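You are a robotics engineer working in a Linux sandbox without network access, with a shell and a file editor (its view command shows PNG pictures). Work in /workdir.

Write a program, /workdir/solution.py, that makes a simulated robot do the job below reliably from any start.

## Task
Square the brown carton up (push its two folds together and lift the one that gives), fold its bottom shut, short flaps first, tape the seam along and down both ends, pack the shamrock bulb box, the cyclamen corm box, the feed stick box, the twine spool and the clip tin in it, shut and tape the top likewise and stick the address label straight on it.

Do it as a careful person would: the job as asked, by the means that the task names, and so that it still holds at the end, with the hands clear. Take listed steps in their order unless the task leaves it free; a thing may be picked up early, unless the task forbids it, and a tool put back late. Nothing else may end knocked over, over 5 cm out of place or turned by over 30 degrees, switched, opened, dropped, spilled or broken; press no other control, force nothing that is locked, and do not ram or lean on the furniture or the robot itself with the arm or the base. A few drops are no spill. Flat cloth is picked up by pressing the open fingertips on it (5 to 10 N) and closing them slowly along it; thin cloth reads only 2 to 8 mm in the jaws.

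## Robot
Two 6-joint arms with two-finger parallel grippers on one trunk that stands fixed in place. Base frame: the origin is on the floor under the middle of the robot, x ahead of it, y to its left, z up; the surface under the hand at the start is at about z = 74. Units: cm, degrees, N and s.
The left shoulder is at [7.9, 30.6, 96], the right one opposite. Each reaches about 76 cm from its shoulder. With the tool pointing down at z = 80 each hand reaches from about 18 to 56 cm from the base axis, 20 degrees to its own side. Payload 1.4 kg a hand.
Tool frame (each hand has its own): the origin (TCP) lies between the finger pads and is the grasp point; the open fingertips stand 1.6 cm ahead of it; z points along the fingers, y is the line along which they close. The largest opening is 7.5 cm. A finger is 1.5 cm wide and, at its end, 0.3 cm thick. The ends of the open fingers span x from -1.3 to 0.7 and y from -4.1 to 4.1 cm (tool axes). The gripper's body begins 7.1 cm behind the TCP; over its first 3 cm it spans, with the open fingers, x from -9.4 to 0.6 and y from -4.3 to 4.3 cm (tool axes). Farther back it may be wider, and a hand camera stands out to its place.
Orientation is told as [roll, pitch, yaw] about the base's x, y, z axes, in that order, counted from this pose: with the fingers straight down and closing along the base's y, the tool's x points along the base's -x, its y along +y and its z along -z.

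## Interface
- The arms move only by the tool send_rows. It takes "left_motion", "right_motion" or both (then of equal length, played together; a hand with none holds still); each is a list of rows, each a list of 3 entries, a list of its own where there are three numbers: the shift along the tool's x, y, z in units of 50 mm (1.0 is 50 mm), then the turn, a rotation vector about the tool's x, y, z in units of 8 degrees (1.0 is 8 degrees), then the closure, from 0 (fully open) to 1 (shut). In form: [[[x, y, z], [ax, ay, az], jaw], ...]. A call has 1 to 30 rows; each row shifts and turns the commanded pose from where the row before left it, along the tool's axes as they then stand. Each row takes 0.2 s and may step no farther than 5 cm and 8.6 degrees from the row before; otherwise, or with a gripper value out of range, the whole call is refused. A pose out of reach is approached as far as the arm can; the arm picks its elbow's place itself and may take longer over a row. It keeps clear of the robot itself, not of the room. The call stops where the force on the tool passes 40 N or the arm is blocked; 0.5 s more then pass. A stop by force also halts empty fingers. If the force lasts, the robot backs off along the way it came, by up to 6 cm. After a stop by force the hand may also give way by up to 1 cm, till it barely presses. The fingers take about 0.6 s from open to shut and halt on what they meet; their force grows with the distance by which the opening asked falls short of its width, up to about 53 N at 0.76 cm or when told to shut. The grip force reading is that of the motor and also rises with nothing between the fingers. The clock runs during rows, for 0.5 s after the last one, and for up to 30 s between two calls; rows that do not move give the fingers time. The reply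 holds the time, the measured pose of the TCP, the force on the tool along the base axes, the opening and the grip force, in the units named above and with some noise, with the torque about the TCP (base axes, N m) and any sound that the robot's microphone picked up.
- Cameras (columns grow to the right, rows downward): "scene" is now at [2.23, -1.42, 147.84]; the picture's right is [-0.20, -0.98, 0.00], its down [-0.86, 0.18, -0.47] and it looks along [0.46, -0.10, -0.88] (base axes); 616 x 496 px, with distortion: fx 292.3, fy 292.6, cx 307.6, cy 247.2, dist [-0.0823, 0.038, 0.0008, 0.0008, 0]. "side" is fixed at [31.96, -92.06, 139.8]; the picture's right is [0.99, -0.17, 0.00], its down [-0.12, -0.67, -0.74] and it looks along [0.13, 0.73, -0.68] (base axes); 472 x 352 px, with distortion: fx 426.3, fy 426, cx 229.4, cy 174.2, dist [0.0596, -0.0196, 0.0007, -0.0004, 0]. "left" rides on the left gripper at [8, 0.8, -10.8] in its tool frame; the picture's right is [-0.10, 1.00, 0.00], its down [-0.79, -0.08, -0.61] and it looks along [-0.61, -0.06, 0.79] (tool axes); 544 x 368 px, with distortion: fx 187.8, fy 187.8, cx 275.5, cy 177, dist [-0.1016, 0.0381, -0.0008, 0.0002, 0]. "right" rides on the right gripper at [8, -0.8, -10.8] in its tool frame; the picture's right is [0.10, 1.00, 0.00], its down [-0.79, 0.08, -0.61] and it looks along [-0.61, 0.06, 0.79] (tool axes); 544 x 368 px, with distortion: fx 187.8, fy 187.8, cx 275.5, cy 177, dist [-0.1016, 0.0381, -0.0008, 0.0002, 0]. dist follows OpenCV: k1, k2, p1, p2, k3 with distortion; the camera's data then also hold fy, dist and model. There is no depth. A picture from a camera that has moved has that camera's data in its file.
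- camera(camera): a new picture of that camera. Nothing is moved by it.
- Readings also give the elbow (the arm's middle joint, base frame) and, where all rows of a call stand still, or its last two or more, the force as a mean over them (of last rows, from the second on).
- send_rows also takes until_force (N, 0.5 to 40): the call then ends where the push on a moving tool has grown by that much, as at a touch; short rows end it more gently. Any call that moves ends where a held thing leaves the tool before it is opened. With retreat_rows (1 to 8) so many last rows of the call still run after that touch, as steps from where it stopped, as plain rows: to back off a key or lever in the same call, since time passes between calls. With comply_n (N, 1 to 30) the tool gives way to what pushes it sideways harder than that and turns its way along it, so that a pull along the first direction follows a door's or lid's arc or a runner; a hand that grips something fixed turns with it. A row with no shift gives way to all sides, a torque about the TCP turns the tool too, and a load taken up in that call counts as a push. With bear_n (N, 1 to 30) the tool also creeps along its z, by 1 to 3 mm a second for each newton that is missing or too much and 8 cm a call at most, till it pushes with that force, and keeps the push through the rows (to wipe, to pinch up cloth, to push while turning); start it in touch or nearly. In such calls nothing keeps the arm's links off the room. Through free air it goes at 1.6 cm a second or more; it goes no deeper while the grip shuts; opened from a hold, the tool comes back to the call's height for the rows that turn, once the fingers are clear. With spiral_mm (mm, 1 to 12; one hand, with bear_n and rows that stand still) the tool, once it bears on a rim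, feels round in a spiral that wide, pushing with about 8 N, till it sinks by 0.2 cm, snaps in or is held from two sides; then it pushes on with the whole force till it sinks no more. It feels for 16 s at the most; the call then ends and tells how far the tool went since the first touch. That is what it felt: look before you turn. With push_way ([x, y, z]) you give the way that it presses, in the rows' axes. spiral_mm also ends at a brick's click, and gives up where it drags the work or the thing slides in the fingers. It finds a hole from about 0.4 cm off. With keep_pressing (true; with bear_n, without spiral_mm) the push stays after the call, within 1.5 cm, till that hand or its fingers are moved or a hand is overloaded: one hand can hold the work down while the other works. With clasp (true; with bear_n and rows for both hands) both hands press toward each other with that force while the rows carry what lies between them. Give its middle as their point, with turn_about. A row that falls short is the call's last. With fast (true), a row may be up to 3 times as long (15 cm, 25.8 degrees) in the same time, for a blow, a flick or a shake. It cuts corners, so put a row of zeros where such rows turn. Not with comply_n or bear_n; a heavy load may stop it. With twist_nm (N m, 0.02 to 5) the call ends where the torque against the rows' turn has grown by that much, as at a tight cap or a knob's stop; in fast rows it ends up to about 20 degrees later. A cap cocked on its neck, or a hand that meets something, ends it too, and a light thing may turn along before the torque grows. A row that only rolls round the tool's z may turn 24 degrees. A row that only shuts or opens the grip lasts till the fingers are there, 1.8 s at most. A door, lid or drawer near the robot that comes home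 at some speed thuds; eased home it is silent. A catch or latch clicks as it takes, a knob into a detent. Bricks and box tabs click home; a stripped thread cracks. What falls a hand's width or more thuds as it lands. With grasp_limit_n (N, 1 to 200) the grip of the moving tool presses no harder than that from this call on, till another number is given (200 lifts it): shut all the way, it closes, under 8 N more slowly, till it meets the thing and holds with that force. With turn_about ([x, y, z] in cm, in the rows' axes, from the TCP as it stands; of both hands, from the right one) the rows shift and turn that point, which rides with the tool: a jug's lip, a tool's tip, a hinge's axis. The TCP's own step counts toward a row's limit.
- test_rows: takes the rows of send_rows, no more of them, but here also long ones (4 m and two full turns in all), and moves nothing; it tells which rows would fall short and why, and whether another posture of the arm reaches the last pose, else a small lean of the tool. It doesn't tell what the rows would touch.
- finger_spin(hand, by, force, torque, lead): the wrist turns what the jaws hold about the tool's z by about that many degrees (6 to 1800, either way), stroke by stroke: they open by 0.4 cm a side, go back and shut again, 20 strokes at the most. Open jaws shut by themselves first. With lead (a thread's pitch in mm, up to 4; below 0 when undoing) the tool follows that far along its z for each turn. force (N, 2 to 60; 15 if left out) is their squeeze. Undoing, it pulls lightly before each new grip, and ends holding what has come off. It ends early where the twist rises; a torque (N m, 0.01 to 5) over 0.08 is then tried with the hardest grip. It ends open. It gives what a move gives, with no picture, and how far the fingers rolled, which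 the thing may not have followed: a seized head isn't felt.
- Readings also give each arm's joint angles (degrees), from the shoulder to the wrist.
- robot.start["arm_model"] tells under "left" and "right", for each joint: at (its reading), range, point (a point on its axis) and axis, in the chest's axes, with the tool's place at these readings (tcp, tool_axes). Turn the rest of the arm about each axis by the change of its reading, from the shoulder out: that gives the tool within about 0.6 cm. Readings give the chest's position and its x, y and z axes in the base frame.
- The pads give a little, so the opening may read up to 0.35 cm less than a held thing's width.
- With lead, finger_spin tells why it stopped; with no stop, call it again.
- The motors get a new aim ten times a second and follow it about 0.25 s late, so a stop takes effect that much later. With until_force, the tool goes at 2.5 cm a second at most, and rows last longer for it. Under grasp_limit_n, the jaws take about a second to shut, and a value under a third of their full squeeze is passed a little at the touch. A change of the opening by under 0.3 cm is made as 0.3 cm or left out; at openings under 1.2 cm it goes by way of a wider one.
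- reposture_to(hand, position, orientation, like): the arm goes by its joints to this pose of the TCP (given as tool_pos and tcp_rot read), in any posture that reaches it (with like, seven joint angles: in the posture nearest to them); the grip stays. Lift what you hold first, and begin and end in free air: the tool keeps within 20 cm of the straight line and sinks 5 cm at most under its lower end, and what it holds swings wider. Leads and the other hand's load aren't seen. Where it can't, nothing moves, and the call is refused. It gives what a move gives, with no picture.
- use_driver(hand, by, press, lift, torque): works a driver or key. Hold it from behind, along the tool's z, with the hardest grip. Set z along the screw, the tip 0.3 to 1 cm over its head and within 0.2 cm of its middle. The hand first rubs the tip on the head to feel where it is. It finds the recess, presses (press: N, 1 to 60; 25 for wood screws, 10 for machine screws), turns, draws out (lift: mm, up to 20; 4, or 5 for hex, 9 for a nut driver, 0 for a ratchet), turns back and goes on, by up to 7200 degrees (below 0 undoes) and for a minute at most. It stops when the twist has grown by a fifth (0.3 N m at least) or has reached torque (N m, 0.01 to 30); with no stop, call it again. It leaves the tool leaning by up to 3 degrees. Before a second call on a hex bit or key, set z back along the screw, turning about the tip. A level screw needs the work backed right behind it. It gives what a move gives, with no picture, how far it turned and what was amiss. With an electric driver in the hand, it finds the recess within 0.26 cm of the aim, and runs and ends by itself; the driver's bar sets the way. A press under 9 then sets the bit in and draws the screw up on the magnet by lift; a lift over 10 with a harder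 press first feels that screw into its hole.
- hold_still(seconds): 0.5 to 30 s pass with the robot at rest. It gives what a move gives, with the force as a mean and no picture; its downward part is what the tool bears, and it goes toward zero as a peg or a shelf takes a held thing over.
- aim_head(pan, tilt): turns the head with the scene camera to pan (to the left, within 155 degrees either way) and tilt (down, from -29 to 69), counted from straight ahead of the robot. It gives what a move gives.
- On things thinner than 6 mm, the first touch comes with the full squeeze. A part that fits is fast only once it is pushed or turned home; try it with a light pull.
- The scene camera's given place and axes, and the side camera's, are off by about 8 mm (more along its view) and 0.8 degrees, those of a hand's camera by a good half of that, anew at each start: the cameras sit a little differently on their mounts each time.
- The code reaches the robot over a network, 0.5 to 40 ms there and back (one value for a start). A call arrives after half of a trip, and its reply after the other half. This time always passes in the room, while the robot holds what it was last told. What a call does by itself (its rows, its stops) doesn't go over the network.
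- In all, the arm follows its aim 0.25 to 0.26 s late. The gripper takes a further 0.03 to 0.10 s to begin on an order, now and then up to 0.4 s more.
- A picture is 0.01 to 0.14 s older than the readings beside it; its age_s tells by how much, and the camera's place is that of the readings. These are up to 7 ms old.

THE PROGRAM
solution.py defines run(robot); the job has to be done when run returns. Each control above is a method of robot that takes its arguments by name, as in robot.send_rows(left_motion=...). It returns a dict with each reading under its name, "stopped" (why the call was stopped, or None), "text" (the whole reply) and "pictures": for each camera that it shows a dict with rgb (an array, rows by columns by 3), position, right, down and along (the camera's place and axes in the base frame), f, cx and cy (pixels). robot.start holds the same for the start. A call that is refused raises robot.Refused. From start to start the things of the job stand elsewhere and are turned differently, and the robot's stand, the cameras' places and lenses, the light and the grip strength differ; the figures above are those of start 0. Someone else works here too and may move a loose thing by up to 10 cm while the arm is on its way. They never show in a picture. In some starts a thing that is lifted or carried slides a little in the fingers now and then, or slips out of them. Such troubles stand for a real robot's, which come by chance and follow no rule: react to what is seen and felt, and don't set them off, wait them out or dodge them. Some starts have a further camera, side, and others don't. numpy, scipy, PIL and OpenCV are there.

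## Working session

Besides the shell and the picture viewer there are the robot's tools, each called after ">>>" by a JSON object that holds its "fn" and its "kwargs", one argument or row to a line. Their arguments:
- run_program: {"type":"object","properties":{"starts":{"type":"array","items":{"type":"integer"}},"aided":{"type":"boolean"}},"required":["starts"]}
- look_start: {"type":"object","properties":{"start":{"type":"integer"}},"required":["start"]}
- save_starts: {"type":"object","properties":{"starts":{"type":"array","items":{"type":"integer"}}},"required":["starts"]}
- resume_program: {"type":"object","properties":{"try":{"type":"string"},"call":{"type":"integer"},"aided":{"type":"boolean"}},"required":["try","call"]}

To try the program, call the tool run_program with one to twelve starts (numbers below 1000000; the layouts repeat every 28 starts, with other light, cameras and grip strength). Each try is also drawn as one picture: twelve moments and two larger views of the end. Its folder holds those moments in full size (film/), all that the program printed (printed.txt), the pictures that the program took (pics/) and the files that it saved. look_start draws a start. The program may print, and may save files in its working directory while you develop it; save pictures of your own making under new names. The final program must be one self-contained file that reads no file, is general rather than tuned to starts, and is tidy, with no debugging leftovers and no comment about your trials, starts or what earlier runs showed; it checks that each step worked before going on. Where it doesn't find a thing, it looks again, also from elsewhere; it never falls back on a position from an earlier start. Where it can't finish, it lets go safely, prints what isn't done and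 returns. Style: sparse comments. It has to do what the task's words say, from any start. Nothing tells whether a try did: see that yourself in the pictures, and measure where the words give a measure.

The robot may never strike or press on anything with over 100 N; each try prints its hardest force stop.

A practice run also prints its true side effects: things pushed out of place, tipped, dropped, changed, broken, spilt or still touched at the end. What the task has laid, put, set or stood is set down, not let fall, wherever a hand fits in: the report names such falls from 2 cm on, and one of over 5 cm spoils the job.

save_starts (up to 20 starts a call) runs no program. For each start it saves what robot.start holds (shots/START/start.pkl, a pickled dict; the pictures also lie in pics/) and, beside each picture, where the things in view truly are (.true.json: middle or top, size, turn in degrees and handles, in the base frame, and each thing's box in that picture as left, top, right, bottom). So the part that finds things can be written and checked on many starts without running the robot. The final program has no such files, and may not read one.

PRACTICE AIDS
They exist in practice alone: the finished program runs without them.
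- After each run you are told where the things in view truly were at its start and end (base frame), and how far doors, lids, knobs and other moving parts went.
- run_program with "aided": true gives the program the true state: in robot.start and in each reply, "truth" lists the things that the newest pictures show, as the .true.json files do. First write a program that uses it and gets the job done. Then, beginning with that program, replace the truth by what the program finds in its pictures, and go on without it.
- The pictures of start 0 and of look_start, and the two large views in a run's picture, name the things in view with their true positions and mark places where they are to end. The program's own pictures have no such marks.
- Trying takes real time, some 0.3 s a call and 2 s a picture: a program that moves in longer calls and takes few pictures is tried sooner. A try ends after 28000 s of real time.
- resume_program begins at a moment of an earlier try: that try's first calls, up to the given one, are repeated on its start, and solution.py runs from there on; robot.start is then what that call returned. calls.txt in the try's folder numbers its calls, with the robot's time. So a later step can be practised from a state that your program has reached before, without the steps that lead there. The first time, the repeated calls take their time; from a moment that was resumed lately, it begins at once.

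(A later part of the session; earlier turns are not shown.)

```bash
cd /workdir && cat src/b_rig.py && cat src/m_job.py
```

```text
class Failed(Exception):
    pass


# Ranges of log(green / red), log(green / blue) and log brightness, counted from the table's colour.
COLOURS = {
    "table": ((-0.12, 0.11), (-0.15, 0.15), (-1.6, 0.45)),
    "green": ((0.12, 1.0), (-0.08, 0.7), (-2.0, 0.6)),
    "pink": ((-1.5, -0.38), (-1.2, -0.27), (-1.5, 1.0)),
    "blue": ((-0.14, 0.8), (-1.3, -0.32), (-2.0, 0.8)),
    "yellow": ((-0.4, -0.1), (0.25, 2.0), (-1.2, 0.9)),
    "tan": ((-0.58, -0.3), (0.0, 0.36), (-1.0, 0.7)),
    "white": ((-0.36, -0.12), (-0.34, -0.03), (0.15, 1.2)),
    "grey": ((-0.36, -0.05), (-0.5, -0.14), (-3.0, 1.2)),
    "card": ((-0.62, -0.24), (-0.08, 0.42), (-1.3, 0.6)),
    "tape": ((-1.2, -0.45), (0.42, 2.0), (-1.6, 0.5)),
    "red": ((-3.0, -0.85), (-0.6, 0.3), (-2.0, 0.5)),
}


class Camera:
    def __init__(self, data):
        self.rgb = np.ascontiguousarray(data["rgb"])
        self.pos = np.array(data["position"], float)
        axes = np.column_stack([data["right"], data["down"], data["along"]])
        self.R = Rotation.from_matrix(axes).as_matrix()
        self.K = np.array([[data["f"], 0, data["cx"]], [0, data.get("fy", data["f"]), data["cy"]], [0, 0, 1]])
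        self.dist = np.array(data.get("dist", np.zeros(5)), float)
        self.smooth = cv2.GaussianBlur(self.rgb.astype(np.float32), (0, 0), 0.7) + 4
        red, green, blue = cv2.split(np.log(self.smooth))
        tone = np.dstack([green - red, green - blue, (red + green + blue) / 3])
        table = tone[(np.abs(tone[..., 0] - 0.23) < 0.13) & (np.abs(tone[..., 1] - 0.22) < 0.12) & (tone[..., 2] > 4)]
        self.tone = tone - (np.median(table, 0) if len(table) > 3000 else (0.23, 0.21, 4.9))

    def mask(self, *colours):
        return np.any([self.printed() if name == "print" else cv2.inRange(self.tone, *zip(*COLOURS[name])) for name in colours], 0)

    def printed(self):
        """Fine white print on green, which blurs to the table's colour."""
        light, table = self.tone[..., 2], self.mask("table")
        grain = cv2.GaussianBlur(np.abs(light - cv2.medianBlur(light, 5)), (0, 0), 1.5)
        return table & (light > -0.25) & (grain > 0.012 + 1.5 * np.median(grain[table]))

    def project(self, points):
        c = (np.asarray(points, float) - self.pos) @ self.R
        depth = np.maximum(c[..., 2], 1e-3)
        x, y = np.clip(c[..., 0] / depth, -4, 4), np.clip(c[..., 1] / depth, -4, 4)
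        k1, k2, p1, p2, k3 = self.dist
        r2 = x * x + y * y
        k = np.polyval([k3, k2, k1, 1], np.minimum(r2, 4))
        u = x * k + 2 * p1 * x * y + p2 * (r2 + 2 * x * x)
        v = y * k + p1 * (r2 + 2 * y * y) + 2 * p2 * x * y
        return np.stack([u * self.K[0, 0] + self.K[0, 2], v * self.K[1, 1] + self.K[1, 2]], -1)

    def rays(self, pixels):
        px = np.asarray(pixels, float)
        stop = (cv2.TERM_CRITERIA_COUNT, 20, 0)
        xy = cv2.undistortPointsIter(px.reshape(-1, 1, 2), self.K, self.dist, None, None, stop).reshape(px.shape)
        return np.concatenate([xy, np.ones(px.shape[:-1] + (1,))], -1) @ self.R.T

    def on_plane(self, pixels, point, normal=Z):
        if np.ndim(point) == 0:
            point = Z * point
        d = self.rays(pixels)
        return self.pos + d * (((point - self.pos) @ normal) / (d @ normal))[..., None]

    def cast(self, points, z):
        """Where the points appear on a level plane."""
        d = points - self.pos
        return self.pos + d * ((z - self.pos[2]) / np.minimum(d[..., 2:], -0.5))


GIVE = np.degrees(1 / vec(80, 80, 80, 10, 10, 10))
NO_PUSH = (np.zeros(3), np.zeros(3))


class Arm:
    """One arm's errors (joint zeros, base shift, camera mount) and the load that bends it."""

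    def __init__(self, hand):
        self.hand = hand
        self.errors = np.zeros(15)
        self.loads = {}

    def true_pose(self, p, R, errors=None):
        errors = self.errors if errors is None else errors
        _, _, p, R = chain(self.hand, solve_arm(self.hand, p, R)[0] + errors[:6])
        return p + errors[6:9], R

    def joints(self, p, R):
        return solve_arm(self.hand, p - self.errors[6:9], R)[0]

    def command(self, p, R, push):
        """The pose to ask for so that the tool comes to p, R, pushing with (force, point in the tool)."""
        q = self.joints(p, R)
        torque = np.zeros(6)
        for force, point in list(self.loads.values()) + [(-push[0], push[1])]:
            torque += joint_torques(self.hand, q, p - self.errors[6:9] + R @ point, force)
        return chain(self.hand, q - self.errors[:6] - GIVE * torque)[2:]

    def reach(self, p, R, push=NO_PUSH):
        """How many degrees the nearest joint stays from its limit."""
        plain = margin(self.hand, p - self.errors[6:9], R)
        return plain if plain < -5 else min(plain + 6, margin(self.hand, *self.command(p, R, push)))


class Rig:
    """Turns way points in true coordinates into rows."""

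    def __init__(self, robot):
        self.robot = robot
        self.last = robot.start
        self.arms = {h: Arm(h) for h in HANDS}
        self.head_error = np.zeros(6)
        self.cmd = {h: self.reading(h) for h in HANDS}
        self.goal = {}
        for h in HANDS:
            self.sync(h, 0.0)

    def sync(self, hand, jaw=None):
        self.goal[hand] = [*self.pose(hand), self.goal[hand][2] if jaw is None else jaw, NO_PUSH]

    def reading(self, hand):
        return np.array(self.last[hand + "_tool_pos"], float), rpy(*self.last[hand + "_tcp_rot"])

    def pose(self, hand):
        return self.arms[hand].true_pose(*self.reading(hand))

    def opening(self, hand):
        return self.last[hand + "_opening"]

    def force(self, hand):
        return np.array(self.last.get(hand + "_mean force", self.last[hand + "_ft_force"]), float)

    def look(self, name):
        cam = Camera(self.robot.camera(camera=name)["pictures"][name])
        cam.name, cam.given = name, (cam.pos, cam.R)
        if name in HANDS:
            cam.reading, cam.opening = self.reading(name), self.opening(name)
        return self.place(cam)

    def place(self, cam, errors=None):
        pos, R = cam.given
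        if cam.name in HANDS:
            errors = self.arms[cam.name].errors if errors is None else errors
            p0, R0 = cam.reading
            p1, R1 = self.arms[cam.name].true_pose(p0, R0, errors)
            cam.pos = p1 + R1 @ (R0.T @ (pos - p0) + errors[12:])
            cam.R = R1 @ from_rotvec(errors[9:12]) @ R0.T @ R
        elif cam.name == "scene":
            errors = self.head_error if errors is None else errors
            cam.pos, cam.R = pos + R @ errors[3:], R @ from_rotvec(errors[:3])
        return cam

    def wait(self, seconds):
        self.last = self.robot.hold_still(seconds=seconds)

    def head(self, pan, tilt):
        self.last = self.robot.aim_head(pan=float(pan), tilt=float(tilt))

    def follow(self, paths, step=3.0, spin=7.0, **options):
        """paths: for each hand a list of (position, axes, jaw, push); None keeps the value before."""
        now = {h: self.goal[h] for h in paths}
        tracks = {h: [] for h in paths}
        for i in range(max(map(len, paths.values()))):
            goal, count = {}, 1
            for h, path in paths.items():
                given = (tuple(path[i]) if i < len(path) else ()) + (None,) * 4
                goal[h] = [now[h][k] if given[k] is None else given[k] for k in range(4)]
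                far = max(np.linalg.norm(goal[h][0] - now[h][0]), np.linalg.norm(goal[h][0] - now[h][0] + 0.4 * (goal[h][3][0] - now[h][3][0]))) / step
                round_ = np.linalg.norm(rotvec(now[h][1].T @ goal[h][1])) / spin
                count = max(count, int(np.ceil(max(far, round_) - 1e-6)))
            for h in paths:
                (p0, R0, _, f0), (p1, R1, jaw, f1) = now[h], goal[h]
                twist = rotvec(R0.T @ R1)
                for s in np.arange(1, count + 1) / count:
                    push = (f0[0] + (f1[0] - f0[0]) * s, f1[1] if f1[0].any() else f0[1])
                    tracks[h].append([p0 + (p1 - p0) * s, R0 @ from_rotvec(twist * s), jaw, push])
                now[h] = goal[h]
        return self.play(tracks, options)

    def play(self, tracks, options):
        rows = {h: [] for h in tracks}
        at = {h: self.cmd[h] for h in tracks}
        for i in range(len(next(iter(tracks.values())))):
            to = {h: reachable(h, *self.arms[h].command(t[i][0], t[i][1], t[i][3]), t[i][3][1]) for h, t in tracks.items()}
            twist = {h: rotvec(at[h][1].T @ to[h][1]) for h in tracks}
            count = int(max(max(np.linalg.norm(to[h][0] - at[h][0]) / 4.9, np.linalg.norm(twist[h]) / 8.4) for h in tracks)) + 1
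            for h in tracks:
                shift = (to[h][0] - at[h][0]) / count
                for k in range(count):
                    R = at[h][1] @ from_rotvec(twist[h] * k / count)
                    rows[h].append([(R.T @ shift / 5).tolist(), (twist[h] / count / 8).tolist(), float(tracks[h][i][2])])
            at = to
        total = len(next(iter(rows.values())))
        chunk = int(np.ceil(total / np.ceil(total / 30)))
        for i in range(0, total, chunk):
            self.last = self.robot.send_rows(**{h + "_motion": r[i:i + chunk] for h, r in rows.items()}, **options)
            if self.last["stopped"] or "out of reach" in self.last["text"]:
                for h in tracks:
                    self.cmd[h] = self.reading(h)
                    self.sync(h, rows[h][i:i + chunk][-1][2])
                return False
        for h in tracks:
            self.cmd[h], self.goal[h] = at[h], tracks[h][-1]
        return True

    def move(self, hand, p=None, R=None, jaw=None, push=None, **options):
        return self.follow({hand: [(p, R, jaw, push)]}, **options)


FOLD_WAY, TAPE_WAY = -80, -56


def zone(spot, way, s, t, length, width):
    axes = turn(Z, way)
    return Box(vec(*spot[:2], TABLE) + axes @ vec(s, t, 0), axes, (length, width, 60))


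def work_zones(spot):
    return [zone(spot, FOLD_WAY, 0, 0, 24.7, 27.6), zone(spot, TAPE_WAY, 0, 0, 24.7, 18)]


class Job(Labeller):
    def prepare(self):
        self.survey()
        boxes = self.room.boxes
        points = np.vstack([edge_points(boxes[key].corners()[[0, 2, 6, 4]], True) for key in ("feeder", "feeder label")])

        def beside_feeder(x, first, zones):
            return next(vec(x, y) for y in np.arange(first, -90, -1) if min(z.distance(points).min() for z in zones((x, y))) > 4)

        self.spot = beside_feeder(max(43.5, self.table[0] + 11), -17, work_zones)
        self.pack_spot = beside_feeder(max(41, self.table[0] + 7), self.spot[1], lambda at: [zone(at, -90, -18, 0, 13, 8)])
        self.parking = self.parking_place(work_zones(self.spot) + work_zones(self.pack_spot) + [boxes["poster"]])

    def needed_room(self, flat):
        """Where the carton and the left hand come down to the items' height."""
        foot, way = flat.wall(0)[0], bearing(flat.axes[:, 0])
        return [zone(foot, way, -12, -3, 14, 11), zone(foot, way, 8.5, 0, 40, 26), zone(self.pack_spot, FOLD_WAY, -21, -2.7, 18, 5),
                *work_zones(self.spot), *work_zones(self.pack_spot)]

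    def open_up(self):
        for attempt in range(9):
            flat = self.opening_place()
            self.clear(self.needed_room(flat))
            if flat is not self.carton:
                self.slide(flat)
            elif self.square((0.5, 0.62, 0.38)[attempt % 3]):
                break
        else:
            raise Failed("the carton does not open")
        self.carry(self.spot, FOLD_WAY, -90, (-2.5, -1.5))

    def fold_bottom(self):
        self.fold_short(130)
        self.fold_long()

    def fetch_gun(self):
        self.carry(self.spot, TAPE_WAY, 0, (0, 0))
        self.rest("left")
        self.take_gun(CARRY_GRIP)
        self.home = self.gun
        self.lay_gun(self.parking)

    def tape_seam(self):
        self.hold_shut()
        self.take_gun(WORK_GRIP)
        self.tape()
        self.lay_gun(self.parking)
        self.see_carton(free=HANDS)

    def turn_over(self):
        for way, height in ((TAPE_WAY - 6, 0), (FOLD_WAY, 2.3)):
            upward = np.sign((self.carton.axes @ turn(X, 90))[2, 1])
            self.carry(self.pack_spot, way, 90, (2.7 * upward, height))

    def fold_top(self):
        self.fold_short(126)
        self.fold_long()
        self.carry((44, self.spot[1]), TAPE_WAY, 0, (0, 0.3), 0)

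    def return_gun(self):
        self.rest("left")
        self.take_gun(CARRY_GRIP)
        self.lay_gun(self.home)
        self.rest("right")

    def label(self):
        self.take_label()
        self.stick_label()
        self.rest(*HANDS)

    def steps(self):
        return [("finding the things", self.prepare), ("squaring the carton", self.open_up),
                ("folding the bottom", self.fold_bottom), ("fetching the tape gun", self.fetch_gun), ("taping the bottom", self.tape_seam),
                ("turning the carton over", self.turn_over), ("packing", self.pack), ("folding the top", self.fold_top),
                ("taping the top", self.tape_seam), ("putting the tape gun back", self.return_gun), ("sticking the label on", self.label)]
```

```bash
cd /workdir && cat src/g_eyes.py && cat src/d_plan.py && cat src/e_things.py
```

```text
ASIDE = {"left": (vec(20, 54, 102), rpy(0, -15, 55)), "right": (vec(17, -58, 101), rpy(0, -15, -65))}
REST = {"left": (vec(26, 46, 102), rpy(0, -20, 25)), "right": (vec(24, -52, 103), rpy(0, -20, -40))}
SWEEP = {"left": [(-10, 40, 60, 65, 35, -80), (20, 20, 130, -45, -70, -75), (30, 35, 90, 75, -50, -65),
                  (30, 20, 90, 75, -45, 80), (-5, 30, 90, 65, 40, 65), (-15, 30, 110, -35, 65, 65)],
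         "right": [(-25, 20, 95, 75, 40, -85), (30, 0, 125, 55, -65, -105), (30, 35, 90, 75, -50, -65),
                   (25, 0, 130, 65, -65, 40), (15, -25, 120, 45, 40, 65), (-25, 5, 125, 65, 45, 100)]}


def gun_boxes(place):
    middle, axes = lying_gun(place)
    parts = {"roll": ((3.9, 1), 0, (10.5, 6.2, 5.8)), "roll across": ((3.9, 1), 90, (10.5, 6.2, 5.8)),
             "nose": ((10.5, -3.4), -20, (10, 5, 5.8)), "handle": ((-8.4, -1.65), 0, (14, 3, 3.4))}
    return {"gun " + key: Box(middle + axes @ vec(*at, 0), turn(Z, place[2] + yaw), size) for key, (at, yaw, size) in parts.items()}


class Eyes:
    """What is known of the things, and the looks that keep it true."""

    def __init__(self, robot):
        self.rig = Rig(robot)
        self.room = Room(self.rig)
        self.carton = self.gun = self.grip = self.feeder = self.table = None
        self.items, self.packed = {}, {}

    def go(self, hand, p, R, jaw=None, wanted=2.5, **more):
        self.room.travel(hand, p, R, jaw, wanted, extra=self.carton.panels() if self.carton else (), **more)

    def rest(self, *hands, poses=REST):
        for hand in hands:
            if np.linalg.norm(self.rig.goal[hand][0] - poses[hand][0]) > 2:
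                self.go(hand, *poses[hand], wanted=3)

    def survey(self):
        """Finds all things, and the arms' errors from many views of the table and the flat carton."""
        rig, room = self.rig, self.room
        room.boxes = {"low": Box((70, 0, 70), np.eye(3), (106, 200, 28)), "far": Box((80, -20, 90), np.eye(3), (46, 120, 26))}
        rig.head(-15, 52)
        for _ in range(3):
            self.rest(*HANDS, poses=ASIDE)
            cams = [rig.look("scene")]
            flat = find_flat(cams[0])
            if flat is None:
                rig.head(-15 + room.rng.uniform(-15, 15), 56)
                continue
            self.table, flat = calibrate(rig, cams, find_table(cams[0]), flat, (8, 4, 3))
            middle = vec(*flat[:2], 0) + heading(flat[2]) * 8.5
            for hand in HANDS:
                for q in SWEEP[hand]:
                    self.go(hand, *chain(hand, q + np.eye(6)[0] * bearing(middle - shoulder(hand)))[2:], wanted=3)
                    rig.wait(0.5)
                    cams.append(rig.look(hand))
                self.rest(hand, poses=ASIDE)
            cams.append(rig.look("scene"))
            after, _, seen = refine(cams[-1:], flat_carton, flat, ("card",), (2, 2, 5))
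            if seen > 0.5 and (np.abs(after - flat) < (0.4, 0.4, 1)).all():
                break
        else:
            raise Failed("the flat carton was not found lying still")
        self.table, flat = calibrate(rig, cams, self.table, flat, (30, 20, 10, 5, 3))
        self.carton = lying_carton(flat, heading(flat[2]), 2)
        poster = poster_box(find_poster(cams[-1], self.table))
        room.boxes = {"table": table_box(*self.table, 8), "poster": Box(poster.middle + poster.axes[:, 0], poster.axes, poster.half * 2 + (3, 2, 2))}
        front, left = self.table
        self.seek("label", self.see_feeder, vec(front + 30, left - 30, 0), 25, cams[-1])
        self.seek("tape gun", self.see_gun, vec(front + 25, left - 95, 0), 25, cams[-1])
        for name in ITEMS:
            self.seek(name, partial(self.see_item, name), vec(front + 30, left - 25, 0), 36, cams[-1])

    def seek(self, name, see, near, reach, cam=None):
        """Looks from the head, then with the arms out of the view, then through a hand's camera."""
        rig = self.rig
        if see(cam or rig.look("scene"), near, reach):
            return
        self.rest(*HANDS, poses=ASIDE)
        if see(rig.look("scene"), near, max(reach, 25)):
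            return
        hand = HANDS[int(near[1] < -15)]
        for swing in (0, 25, -25):
            way = bearing(near - shoulder(hand)) + swing
            self.go(hand, shoulder(hand) + heading(way) * 34 + Z * 9, rpy(0, -35, way))
            if see(rig.look(hand), near, max(reach, 25)):
                return
        raise Failed(f"the {name} was not found")

    def hidden(self, cam, *but):
        """The pixels that show something other than the open table: known large things and the arms."""
        solids = [b.corners() for key, b in self.room.boxes.items() if not key.startswith(("table", "item", "feeder label", *but))]
        mask = covered(cam, solids + [b.corners() for b in self.carton.panels()], 2)
        mask |= ~covered(cam, [Box(vec(*self.table, TABLE) + (35, -60, 2.5), np.eye(3), (74, 124, 5)).corners()])
        return mask | arms_in_view(self.rig, cam)

    def see_feeder(self, cam, near, reach):
        place = find_feeder(cam, near, reach, self.hidden(cam, "feeder"))
        if place is not None:
            self.feeder = place
            self.room.boxes.update(feeder_boxes(place, 7.5))
        return place is not None

    def see_gun(self, cam, near, reach):
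        place = find_gun(cam, near, reach, self.hidden(cam, "gun"))
        if place is not None:
            self.gun = place
            self.room.boxes.update(gun_boxes(place))
        return place is not None

    def see_item(self, name, cam, near, reach):
        item = find_item(cam, name, near, reach, self.hidden(cam))
        if item:
            self.note(item)
        return item is not None

    def note(self, item):
        self.items[item.name] = item
        self.room.boxes["item " + item.name] = item.box()

    def see_carton(self, guess=None, shear=0.0, reach=4.0, free=()):
        """Measures the carton where it is expected; failing that, farther round and with the free hands out of the view."""
        guess = guess or self.carton
        self.carton = guess
        for attempt, (far, turns) in enumerate(((reach, 14), (13, 35), (20, 60))):
            if attempt == 2:
                self.rest(*free)
            carton, _, seen = track([self.rig.look("scene")], guess, far, turns, shear=shear)
            if seen > 0.3:
                self.carton = carton
                return carton
        raise Failed("the carton does not stand as it should")


TIP = vec(0, 0, 1.6)
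PLATFORM = Box((0, 0, 76), np.eye(3), (32, 100, 20))
MAST = Box((0, 0, 115), np.eye(3), (8, 8, 70))
LOWEST = vec(-115, -80, 27, -80, -79, -109)
HIGHEST = vec(115, 108, 166, 80, 79, 109)


class Room:
    """What the arms have to keep clear of, and free paths among it."""

    def __init__(self, rig):
        self.rig = rig
        self.boxes = {}
        self.held = {h: np.zeros((0, 3)) for h in HANDS}
        self.rng = np.random.default_rng(0)

    def forget(self, name):
        self.boxes = {key: box for key, box in self.boxes.items() if not key.startswith(name)}

    def checker(self, hand, opening, skip=(), extra=(), other=None):
        """A function that gives, for true joint angles, the arm's points and their gaps."""
        name = HANDS[hand == "left"]
        own = np.vstack([*hand_points(opening), self.held[hand]])
        boxes = [b for key, b in self.boxes.items() if not key.startswith(tuple(skip))] + [PLATFORM, MAST, *extra]
        axes = np.hstack([b.axes for b in boxes])
        middles = np.hstack([b.middle @ b.axes for b in boxes])
        halves = np.hstack([b.half for b in boxes])
        balls, radii = shoulder(hand) - np.outer([2, 8], Z), vec(5, 5)
        for p, R, jaw, *_ in [self.rig.goal[name]] if other is None else other:
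            arm, thick = arm_balls(name, self.rig.arms[name].joints(p, R))
            rest = np.vstack([*hand_points(7.5 * (1 - jaw)), self.held[name]])[::3] @ R.T + p
            balls, radii = np.vstack([balls, arm, rest]), np.r_[radii, thick + 1.5, np.full(len(rest), 1.5)]
        shift = self.rig.arms[hand].errors[6:9]

        def gaps(q):
            p, R = chain(hand, q)[2:]
            arm, thick = arm_balls(hand, q)
            points = np.vstack([arm[5:], own @ R.T + p]) + shift
            thick = np.r_[thick[5:], np.zeros(len(own))]
            d = (np.abs(points @ axes - middles) - halves).reshape(len(points), -1, 3)
            d = np.sqrt((np.maximum(d, 0) ** 2).sum(-1)) + np.minimum(d.max(-1), 0)
            return points, np.minimum(d.min(1), (cdist(points, balls) - radii).min(1)) - thick
        return gaps

    def gap(self, hand, p, R, opening=7.5, **more):
        return self.checker(hand, opening, **more)(self.rig.arms[hand].joints(p, R))[1].min()

    def ease(self, hand, tip, R, point=TIP, opening=0.0, stiff=(1, 1, 1), near=None, wanted=2.0, slope=0.3, play=90, **more):
        """Turns the hand about its working point, as little as reach and clearance ask. Gives p, R and a cost."""
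        gaps, arm = self.checker(hand, opening, **more), self.rig.arms[hand]
        ends = point + np.outer([-0.5, 0.5], Y) * opening

        def faults(v):
            axes = R @ from_rotvec(v)
            p = tip - axes @ point
            q, spare = solve_arm(hand, p - arm.errors[6:9], axes)[:2]
            points, d = gaps(q)
            away = cdist(points, ends @ axes.T + p).min(1)
            short = np.maximum(np.minimum(wanted, slope * (away - 2.5)) - d, 0) * (away > 1.5)
            asked = q - arm.errors[:6]
            limits = np.maximum(np.r_[LOWEST + 7 - asked, asked - HIGHEST + 7, 8 - spare], 0)
            smooth = 0 * v if near is None else rotvec(near.T @ axes) * 0.06
            return np.r_[v * stiff * 0.05, np.maximum(np.abs(v) - play, 0) * 0.4, smooth, limits * 0.5, 2.5 * short.max(), 0.5 * np.linalg.norm(short)]

        first = np.zeros(3) if near is None else rotvec(R.T @ near) * (np.array(stiff) < 5)
        fit = least_squares(lambda u: faults(u - 1000), first + 1000, diff_step=3e-4, x_scale=10, max_nfev=15, ftol=3e-3)
        R = R @ from_rotvec(fit.x - 1000)
        return tip - R @ point, R, fit.cost

    def stroke(self, hand, tips, choices, scenes=None, others=None, after=None, **more):
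        """Poses along a working point's path, from the best of several nominal orientations (one, or one a step)."""
        best = (np.inf, None)
        for choice in choices:
            poses, cost, near = [], 0, after
            for i, tip in enumerate(tips):
                here = dict(more, **({"extra": scenes[i]} if scenes else {}), **({"other": [others[i]]} if others else {}))
                p, near, part = self.ease(hand, tip, choice if np.ndim(choice) == 2 else choice[i], near=near, **here)
                poses.append((p, near))
                cost += part / len(tips)
                if cost > best[0]:
                    break
            else:
                best = (cost, poses)
        self.cost = best[0]
        return best[1]

    def path(self, hand, q0, q1, gap, wanted):
        """Joint angles along a way that keeps the wanted gap, or as much of it as the two ends allow."""
        zero = self.rig.arms[hand].errors[:6]
        low, high = np.minimum(LOWEST + zero, np.minimum(q0, q1)), np.maximum(HIGHEST + zero, np.maximum(q0, q1))
        weight = vec(1, 1, 0.8, 0.45, 0.35, 0.3)
        ends = [(q, min(wanted, gap(q)) - 0.25) for q in (q0, q1)]

        def length(a, b):
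            return np.linalg.norm((a - b) * weight, axis=-1)

        def free(a, b):
            count = int(length(a, b) / 1.5) + 2
            for i in self.rng.permutation(count):
                q = a + (b - a) * i / (count - 1)
                if gap(q) < min([wanted] + [g + 0.06 * wanted * length(q, e) for e, g in ends]):
                    return False
            return True

        route = [q0, q1] if free(q0, q1) else None
        trees = [[[q0]], [[q1]]]
        for attempt in range(1200):
            if route:
                break
            tree, other = trees[attempt % 2], trees[1 - attempt % 2]
            target = np.clip(q0 + (q1 - q0) * self.rng.random(6) + self.rng.normal(size=6) * (8 + attempt / 15) / weight, low, high)
            near = min(tree, key=lambda branch: length(branch[-1], target))
            target = near[-1] + (target - near[-1]) * min(1, self.rng.uniform(4, 30) / (length(near[-1], target) + 1e-9))
            if free(near[-1], target):
                tree.append(near + [target])
                near = min(other, key=lambda branch: length(branch[-1], target))
                if free(target, near[-1]):
                    route = (tree[-1] + near[::-1])[::1 - 2 * (attempt % 2)]
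        if not route and wanted > 0.7:
            return self.path(hand, q0, q1, gap, wanted / 2)
        if not route:
            raise Failed(f"no free way for the {hand} arm")
        for _ in range(40 if len(route) > 2 else 0):
            if len(route) > 2:
                i, j = np.sort(self.rng.choice(len(route) - 1, 2, replace=False))
                a, b = (route[k] + (route[k + 1] - route[k]) * self.rng.random() for k in (i, j))
                if free(a, b):
                    route = route[:i + 1] + [a, b] + route[j + 1:]
        along = np.r_[0, np.cumsum([max(length(a, b), np.abs(a - b).max() * 0.5) + 1e-9 for a, b in zip(route, route[1:])])]
        stations = np.linspace(0, along[-1], int(along[-1] / 3) + 2)[1:]
        return np.column_stack([np.interp(stations, along, column) for column in np.array(route).T])

    def travel(self, hand, p, R, jaw=None, wanted=3.0, **more):
        rig, arm = self.rig, self.rig.arms[hand]
        jaw = rig.goal[hand][2] if jaw is None else jaw
        near, R = reachable(hand, p - arm.errors[6:9], R)
        if np.linalg.norm(near + arm.errors[6:9] - p) > 2:
            raise Failed(f"the {hand} arm does not reach {np.round(p)}")
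        p = near + arm.errors[6:9]
        gaps = self.checker(hand, max(rig.opening(hand), 7.5 * (1 - jaw)), **more)
        route = self.path(hand, arm.joints(*rig.goal[hand][:2]), arm.joints(p, R), lambda q: gaps(q)[1].min(), wanted)
        poses = [chain(hand, q)[2:] for q in route]
        if not rig.follow({hand: [(at + arm.errors[6:9], axes, jaw, NO_PUSH) for at, axes in poses]}, step=4.8, spin=8.3):
            raise Failed(f"the {hand} arm was stopped on its way: {rig.last['stopped']}")


TABLE = 74.0
LONG, WIDE, CARD, FLAP = 24.35, 17.35, 0.35, 8.6
RIM = (5.1, 4.7)


class Carton:
    """Axes: along the seam, across it, and from bottom to top. Walls 0 and 2 are the long ones; end 0 is the bottom."""

    def __init__(self, middle, axes, shear=90.0, flaps=None):
        self.middle, self.axes, self.shear = np.array(middle, float), axes, shear
        self.flaps = np.zeros((2, 4)) if flaps is None else np.array(flaps, float)

    def but(self, **changes):
        return Carton(**dict(vars(self), **changes))

    def wall(self, i):
        """Middle, direction, outward normal and length."""
        a, b, h = self.axes.T
        side, sign = a * cos(self.shear) - b * sin(self.shear), 1 if i < 2 else -1
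        if i % 2:
            return self.middle + sign * a * LONG / 2, side, sign * cross(h, side), WIDE
        return self.middle - sign * side * WIDE / 2, a, sign * b, LONG

    def flap(self, end, i, angle=None):
        """Hinge middle, hinge direction, direction toward the free edge and outward normal."""
        middle, along, out, _ = self.wall(i)
        up, angle = self.axes[:, 2] * (2 * end - 1), self.flaps[end, i] if angle is None else angle
        return middle + up * RIM[i % 2], along, up * cos(angle) - out * sin(angle), out * cos(angle) + up * sin(angle)

    def panels(self, without=()):
        boxes = []
        for i in range(4):
            middle, along, out, length = self.wall(i)
            boxes.append(Box(middle, np.column_stack([along, self.axes[:, 2], out]), (length + CARD, 2 * RIM[i % 2], CARD)))
            for end in (0, 1):
                if (end, i) not in without:
                    hinge, along, way, out = self.flap(end, i)
                    boxes.append(Box(hinge + way * FLAP / 2, np.column_stack([along, way, out]), (length - CARD, FLAP, CARD)))
        return boxes

    def corners(self):
        return np.vstack([b.corners() for b in self.panels()])

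    def on_table(self, lift=0.0):
        return self.but(middle=self.middle + Z * (TABLE + lift - self.corners()[:, 2].min()))

    def folded(self, angles):
        flaps = self.flaps.copy()
        flaps[self.upper, list(angles)] = list(angles.values())
        return self.but(flaps=flaps)

    def frame(self):
        """Level directions to the right along the seam and away from the robot, and the middle of the shut upper face."""
        ex = unit(self.axes[:, 0] * vec(1, 1, 0))
        return ex, cross(Z, ex), self.middle + Z * (RIM[0] + CARD / 2)

    def sides(self):
        """The near and the far long wall."""
        return (0, 2) if self.axes[:, 1] @ self.frame()[1] < 0 else (2, 0)

    @property
    def upper(self):
        return int(self.axes[2, 2] > 0)


def lying_carton(foot, ex, shear):
    """foot: the middle of the wall that lies on the table."""
    middle = vec(*foot[:2], TABLE + CARD / 2) + (ex * cos(shear) + Z * sin(shear)) * WIDE / 2
    return Carton(middle, np.column_stack([ex, -Z, cross(Z, ex)]), shear)


class Item:
    def __init__(self, name, middle, yaw, size):
        self.name, self.middle, self.yaw, self.size = name, np.array(middle, float), yaw, np.array(size, float)
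        self.round = size[0] == size[1]

    def at(self, place, yaw, floor=TABLE):
        return Item(self.name, vec(*place[:2], floor + self.size[2] / 2), yaw, self.size)

    def box(self):
        return Box(self.middle, turn(Z, self.yaw), self.size)

    def rim(self):
        if self.round:
            return self.middle + np.array([heading(a) for a in range(0, 360, 30)]) * self.size[0] / 2
        return edge_points(self.box().corners()[[0, 2, 6, 4]] + Z * self.size[2] / 2, True, 1.5)

    def yaws(self):
        return self.yaw + np.arange(0, 360, 20 if self.round else 180)

    def grip(self, yaw, lean, bank=0.0):
        """The fingers lean toward the yaw, and bank sideways."""
        way = heading(yaw)
        R = turn(way, bank) @ aim(way * sin(lean) - Z * cos(lean), -way)
        height = max(self.size[2] / 2 - 0.9, 2.1 - self.size[2] / 2)
        return self.middle + Z * height - way * (0.4 if self.round else 1.1) * sin(lean) / sin(33), R
```

```bash
cd /workdir && cat src/i_fold.py src/j_tape.py src/l_label.py
```

```text
HEEL = vec(-5, 0, -1.85)


class Folder(Squarer):
    def flap_stroke(self, hand, carton, i, angles, choices, force, radius=6.7, shift=0.0, **more):
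        tips, scenes, forces = [], [], []
        for a in angles:
            hinge, _, way, out = carton.flap(carton.upper, i, a)
            tips.append(hinge + way * radius + out * 0.4 + carton.axes[:, 0] * shift)
            scenes.append(carton.folded({i: a}).panels())
            forces.append(-out * force)
        poses = self.room.stroke(hand, tips, choices, scenes, **more)
        return pressed(poses, 1, forces)

    def approach(self, hand, pose, offset, wanted=2.5):
        self.go(hand, pose[0] + offset, pose[1], pose[2], wanted)

    def fold_short(self, peak):
        carton, angles = self.carton, np.linspace(0, peak, 10)
        paths = {}
        for hand, i in zip(HANDS, (3, 1)):
            out = carton.wall(i)[2]
            ways = [out * cos(a) - carton.frame()[1] * sin(a) for a in (0, 25, 45)]
            choices = [[aim(-way * sin(lean) - Z * cos(lean), way) for lean in np.interp(angles, (0, 135), (55, 12))] for way in ways]
            paths[hand] = self.flap_stroke(hand, carton, i, angles, choices, 3.0, other=())
            self.approach(hand, paths[hand][0], out * 3)
        self.must(paths, step=0.8)
        self.must({h: [p[:3] + (NO_PUSH,) for p in path[:1:-1]] for h, path in paths.items()}, step=1.2)
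        self.see_carton(carton.folded({1: peak * 0.55, 3: peak * 0.55}), free=HANDS)

    def pinch_poses(self, carton, i, angles, **more):
        """The left hand on the left edge of a long flap, rolling with it."""
        ex = carton.frame()[0]
        flaps = [carton.flap(carton.upper, i, a) for a in angles]
        tips = [hinge + way * 7 - ex * 10.8 for hinge, _, way, _ in flaps]
        choices = [[aim(ex * cos(dip) - way * sin(dip), -way) for _, _, way, _ in flaps] for dip in (10, 25, 0)]
        scenes = [carton.panels(without=[(carton.upper, i)])] * len(angles)
        poses = self.room.stroke("left", tips, choices, scenes, point=np.zeros(3), opening=0.4, stiff=(40, 4, 40), **more)
        return pressed(poses, 1, -Z * 2)

    def take_flap(self, pose):
        p, R = pose[:2]
        self.approach("left", (p, R, 0.4), -R[:, 2] * 6, 2)
        self.must({"left": [(p,)]}, step=1)
        self.must({"left": [(p, R, 1)]})

    def leave_flap(self, path):
        p, R = path[3][:2]
        self.must({"left": [q[:3] + (NO_PUSH,) for q in path[:2:-1]]}, step=1, spin=5)
        self.must({"left": [(p, R, 0.6)]})
        self.must({"left": [(p - R[:, 2] * 6,)]}, step=1)

    def fold_long(self):
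        carton = self.carton
        ex, ey, top = carton.frame()
        near, far = carton.sides()
        flat = carton.folded({1: 90, 3: 90})
        R = aim(-ex * sin(37) - Z * cos(37), Z)
        bar = (top + ey * 2.2 - Z * 0.8 - R @ HEEL, R, 1, (-Z * 4, HEEL))
        above = self.room.ease("right", top + ey * 2.5 + Z * 10 + ex * 4, R, HEEL, other=(), extra=flat.panels())[:2] + (1, NO_PUSH)
        angles = (0, 14, 28, 42, 55, 66, 76)
        path = self.pinch_poses(flat, near, angles, other=())
        self.take_flap(path[0])
        self.approach("right", above, 0, 2)
        self.must({"right": [(bar[0] + Z * 4, R), bar]}, step=0.8)
        self.must({"left": path[:4]}, step=0.7, spin=4)
        self.must({"right": [(bar[0] + Z, R, 1, NO_PUSH), (bar[0] + Z * 4,), above, (above[0] + ex * 8 - ey * 4,)]}, step=1.2)
        self.must({"left": path[4:]}, step=0.7, spin=4)
        self.leave_flap(path)
        carton = self.see_carton(carton.folded({near: 41}))
        path = self.pinch_poses(carton, far, angles)
        self.take_flap(path[0])
        self.must({"left": path}, step=0.7, spin=4)
        self.leave_flap(path)
        self.see_carton(carton.folded({far: 41}), free=HANDS)

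    def hold_shut(self):
        """The right hand presses the far flap flat, then the open left hand takes the near one along and holds both."""
        carton = self.carton
        ex, ey, _ = carton.frame()
        near, far = carton.sides()
        angles = (18, 35, 50, 65, 80, 92)
        right = self.flap_stroke("right", carton, far, angles, spun(-ex * 0.7 - Z, -ey), 4, 6.3, 3, stiff=(0.6, 0.6, 0.4), other=())
        self.approach("right", right[0], ey + Z, 2)
        self.must({"right": [right[0][:3]] + right[1:]}, step=0.6)
        self.carton = carton = carton.folded({far: 90})
        flaps = [carton.flap(carton.upper, near, a) for a in angles]
        tips = [hinge + way * r + out * 0.4 + ey * 3.9 - ex * 8 for (hinge, _, way, out), r in zip(flaps, np.linspace(6, 4.6, 6))]
        scenes = [carton.folded({near: a}).panels() for a in angles]
        choices = [aim(ex * sin(a) - Z * cos(a), -Z) for a in (40, 25)] + [aim(ex * sin(45) - Z * cos(45), Z)]
        poses = self.room.stroke("left", tips, choices, scenes, opening=7.5, stiff=(20, 0.5, 20))
        left = pressed(poses, 0, [-f[3] * n for f, n in zip(flaps, (0, 3, 4, 5, 7, 12))])
        self.approach("left", left[0], Z * 3.5, 1.5)
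        self.must({"left": left + [()]}, step=0.6)
        p = right[-1][0]
        self.must({"right": [(p, None, 1, NO_PUSH), (p + Z * 5 + ex * 2,)]}, step=1.2)
        self.see_carton(carton.folded({0: 90, 1: 90, 2: 90, 3: 90}), free=("right",))


SOFT_GRIP, FULL_GRIP = 12, 200
ROLLER, ROLLER_RADIUS, GUN_WEIGHT = vec(14.15, -5.05, 0), 1.2, 4.2
GUN_POINTS = np.array([(3.9 + 5.25 * cos(a), 1 + 5.25 * sin(a), z) for z in (-2.9, 2.9) for a in range(0, 360, 30)]
                      + [p for z in (-2.9, 2.9) for p in ((15.3, -5, z), (14.15, -6.2, z), (13.2, -2.4, z), (-15.3, -1.65, z / 2))])
CARRY_GRIP = (vec(-6.4, -1.65, 0.1), rpy(0, -45, 0))
WORK_GRIP = (vec(-6.4, -1.65, -0.3), turn(Y, -15) @ rpy(0, 0, 180))


def gripping(gun, grip):
    return gun[0] + gun[1] @ grip[0], gun[1] @ grip[1]


def gun_at(roller, way, tilt):
    """The gun upright on its roller, rolling along a level way; a negative tilt leans the handle ahead."""
    axes = aim(cross(Z, way), way * sin(tilt) - Z * cos(tilt))
    return roller - axes @ ROLLER, axes


class Taper(Folder):
    def take_gun(self, grip):
        rig, room = self.rig, self.room
        for _ in range(4):
            before = self.gun
            p, R = gripping(lying_gun(before), grip)
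            self.go("right", p + Z * 8 - R[:, 2] * 2, R, 0.25)
            self.seek("tape gun", self.see_gun, before, 12, rig.look("right"))
            p, R = gripping(lying_gun(self.gun), grip)
            if np.linalg.norm(rig.goal["right"][0] - p - Z * 8 + R[:, 2] * 2) > 2.5:
                continue
            self.must({"right": [(p + Z * 5 - R[:, 2], R), (p,)]}, step=1.5)
            self.must({"right": [(p, R, 1)]}, grasp_limit_n=FULL_GRIP)
            if 1.6 < rig.opening("right") < 3:
                break
            self.must({"right": [(p, R, 0.25), (p + Z * 8,)]}, step=2)
        else:
            raise Failed("the tape gun was not gripped")
        room.forget("gun")
        room.held["right"] = (GUN_POINTS - grip[0]) @ grip[1]
        rig.arms["right"].loads["gun"] = (-Z * GUN_WEIGHT, (vec(1, -0.5, 0) - grip[0]) @ grip[1])
        self.grip = grip
        self.must({"right": [(p + Z * 5,)]}, step=1)

    def lay_gun(self, place):
        rig, room = self.rig, self.room
        p, R = gripping(lying_gun(place), self.grip)
        self.go("right", p + Z * 4, R)
        self.must({"right": [(p,)]}, step=1)
        del rig.arms["right"].loads["gun"]
        self.must({"right": [(p,), ()]})
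        self.must({"right": [(p, R, 0.25)]})
        self.grip, self.gun, room.held["right"] = None, place, np.zeros((0, 3))
        room.boxes.update(gun_boxes(place))
        self.must({"right": [(p + Z * 8 - R[:, 2] * 2,)]}, step=2)
        self.see_gun(rig.look("right"), place, 4)

    def parking_place(self, zones):
        """A place beside the work where the right hand can take the gun both ways."""
        arm, table, options = self.rig.arms["right"], self.room.boxes["table"], []
        for x, y, yaw in product(range(39, 52, 2), range(-68, -40, 2), range(-130, -99, 6)):
            place = vec(*(vec(x, y, 0) - turn(Z, yaw) @ WORK_GRIP[0])[:2], yaw)
            middle, axes = gun = lying_gun(place)
            points = GUN_POINTS @ axes.T + middle
            clear = min(zone.distance(points).min() for zone in zones)
            inside = -max(table.distance(vec(*(middle + axes @ vec(*foot, 0))[:2], TABLE - 4)) for foot in ((3.9, 4), (3.9, -2), (8, 0)))
            if clear > 4 and inside > 1:
                poses = [gripping(gun, grip) for grip in (CARRY_GRIP, WORK_GRIP)]
                spare = min(arm.reach(p + Z * up, R) for p, R in poses for up in (0, 7))
                options.append((min(spare, 16) + min(clear, 14) + 2 * min(inside, 3), *place))
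        if not options:
            raise Failed("no place was found to lay the tape gun")
        return np.array(max(options)[1:])

    def gun_path(self, steps):
        """steps: the roller's place along the seam and above it, the gun's tilt, and the push along the seam and up."""
        ex, _, top = self.carton.frame()
        point = (ROLLER - self.grip[0]) @ self.grip[1]
        return [(*gripping(gun_at(top + ex * s + Z * z, -ex, tilt), self.grip), 1, (ex * along + Z * up, point)) for s, z, tilt, along, up in steps]

    def hold_aside(self, gun_path):
        """Pins the carton by its far flap, clear of the gun's way."""
        ex, ey, top = self.carton.frame()
        tip = top - ex * 8.5 + ey * 6.5
        choices = [R for a in (-30, -50) for R in spun(turn(Z, a) @ ex * sin(52) - Z * cos(52), -Z, (-55, 0, 55))]
        p, R = self.room.stroke("left", [tip], choices, [self.carton.panels()], stiff=(0.6, 0.6, 0.3), wanted=3, other=gun_path)[0]
        self.approach("left", (p, R, 1), Z * 4, 2)
        self.must({"left": [(p,), (p, R, 1, (-Z * 6, TIP)), (p, R, 1, (-Z * 13, TIP))]}, step=0.8)

    def tape(self):
        """Rolls the gun up the right wall, along the seam and down the left wall, where it cuts."""
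        rig = self.rig
        ex = self.carton.frame()[0]

        def roll(steps, brace=None):
            paths = {"right": self.gun_path(steps)}
            if brace is not None:
                paths["left"] = [(None, None, None, (ex * brace - Z * 13, TIP))]
            self.must(paths, step=0.6, spin=3)

        def let_go():
            self.must({"left": [(None, None, None, NO_PUSH), (rig.goal["left"][0] + Z * 4 - ex * 1.5,)]}, step=1)

        self.go("right", *self.gun_path([(17, -5, 12, 0, 0)])[0][:2], wanted=2)
        roll([(13.6, -5, 12, 0, 0)], 0)
        roll([(13.5, -5, 12, -6, 0), (13.5, -1.5, 12, -6, 2)], 5)
        roll([(13.5, 0, 12, -3, 2), (13.4, 2.5, 10, 0, 1), (10, 2.5, 6, 0, 0), (10, 1.3, 6, 0, 0)], 1)
        roll([(10, 1.3, 6, 0, -6), (1, 1.3, 0, -1, -6)], 1)
        let_go()
        over = [(-6, 1.3, -15, 0, -6), (-10.5, 1.3, -35, 0, -6), (-12.2, 1.3, -45, 0, -4), (-13.5, 1.6, -50, 0, 0),
                (-14.8, 0.5, -54, 0, 0), (-14.8, -1.8, -55, 0, 0), (-13.5, -1.8, -55, 0, 0)]
        down = [(-13.5, -1.8, -55, 6, 0), (-13.5, -6.2, -55, 6, -1)]
        self.hold_aside(self.gun_path(over[:2] + over[4:5] + down[1:]))
        roll(over)
        roll(down, -4)
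        roll([(-13.5, -6.2, -42, 5, 0), (-14, -6.2, -28, 4, 0)], -3)
        roll([(-14.2, -6.2, -28, 0, 0), (-18, -5, -28, 0, 0), (-19, 4, -28, 0, 0)], 0)
        let_go()


class Labeller(Packer):
    def take_label(self):
        """Pinches the label's free end and draws it off the feeder."""
        way = heading(self.feeder[2])
        tip = vec(*self.feeder[:2], TABLE + 7.5) - way * (LABEL[0] / 2 - 1.8)
        choices = [aim(way * cos(13) - Z * sin(13), cross(Z, way))]
        tips = [tip - way * 5, tip, tip - way * 10 + Z * 1.5]
        poses = self.room.stroke("left", tips, choices, [self.carton.panels()] * 3, opening=3.4, stiff=(1.5, 1.5, 20), skip=("feeder",), other=())
        self.go("left", *poses[0], 0.55, 2)
        self.must({"left": [poses[1], ()]}, step=1)
        self.must({"left": [(None, None, 1)]}, grasp_limit_n=FULL_GRIP)
        self.must({"left": [poses[2]]}, step=0.6)
        self.must({"left": [(poses[2][0] + Z * 13,)]}, step=1)
        self.room.held["left"] = np.array([(x, y, z) for x in (-3.8, 3.8) for z in (2, 7, 11) for y in (-z / 3, z / 3)])
        del self.room.boxes["feeder label"]

    def stick_label(self):
        """Sets the label's far end on the near flap, rolls it down and wipes it."""
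        room = self.room
        ex, ey, top = self.carton.frame()
        line = top - ey * 4.2
        R = aim(ex * cos(25) - Z * sin(25), ey)
        arc = [(-2, 9), (-2, 5.6)] + [(5.7 - 9.5 * cos(a), 9.5 * sin(a) + 0.2) for a in (28, 20, 12, 6, 2)]
        path = [(line + ex * s + Z * z - R @ TIP, R) for s, z in arc]
        self.go("left", *path[0])
        self.must({"left": path[1:]}, step=0.5)
        room.held["left"] = np.zeros((0, 3))
        choices = [aim(-ex * sin(a) - Z * cos(a), Z * side) for a in (35, 20) for side in (1, -1)]
        poses = room.stroke("right", [line + ex * s for s in (3, 5.3, 0, -5.3)], choices, [self.carton.panels()] * 4, opening=3.5, stiff=(20, 0.5, 20), other=())
        right = pressed(poses, jaw_for(3.5), -Z * 7)
        self.approach("right", right[0], Z * 4 + ex * 2, 1.5)
        self.must({"right": [right[0][:3], right[0], ()]}, step=0.8)
        p = path[-1][0]
        self.must({"left": [(p, R, 0.9)]})
        self.must({"left": [(p - ex * 4,), (p - ex * 7 + Z * 3,)]}, step=0.5)
        R = aim(ex * cos(40) - Z * sin(40), ey)
        p = top - ex * 10 + ey * 4.5 - R @ TIP
        self.must({"left": [(p + Z * 3, R, 1), (p,), (p, R, 1, (-Z * 12, TIP))]}, step=1)
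        self.must({"right": right[1:]}, step=0.4)
        self.must({"right": [right[-1][:3] + (NO_PUSH,), (right[-1][0] + Z * 5 + ex * 5,)], "left": [(p, R, 1, NO_PUSH), (p + Z * 4 - ex * 3,)]}, step=1)
```

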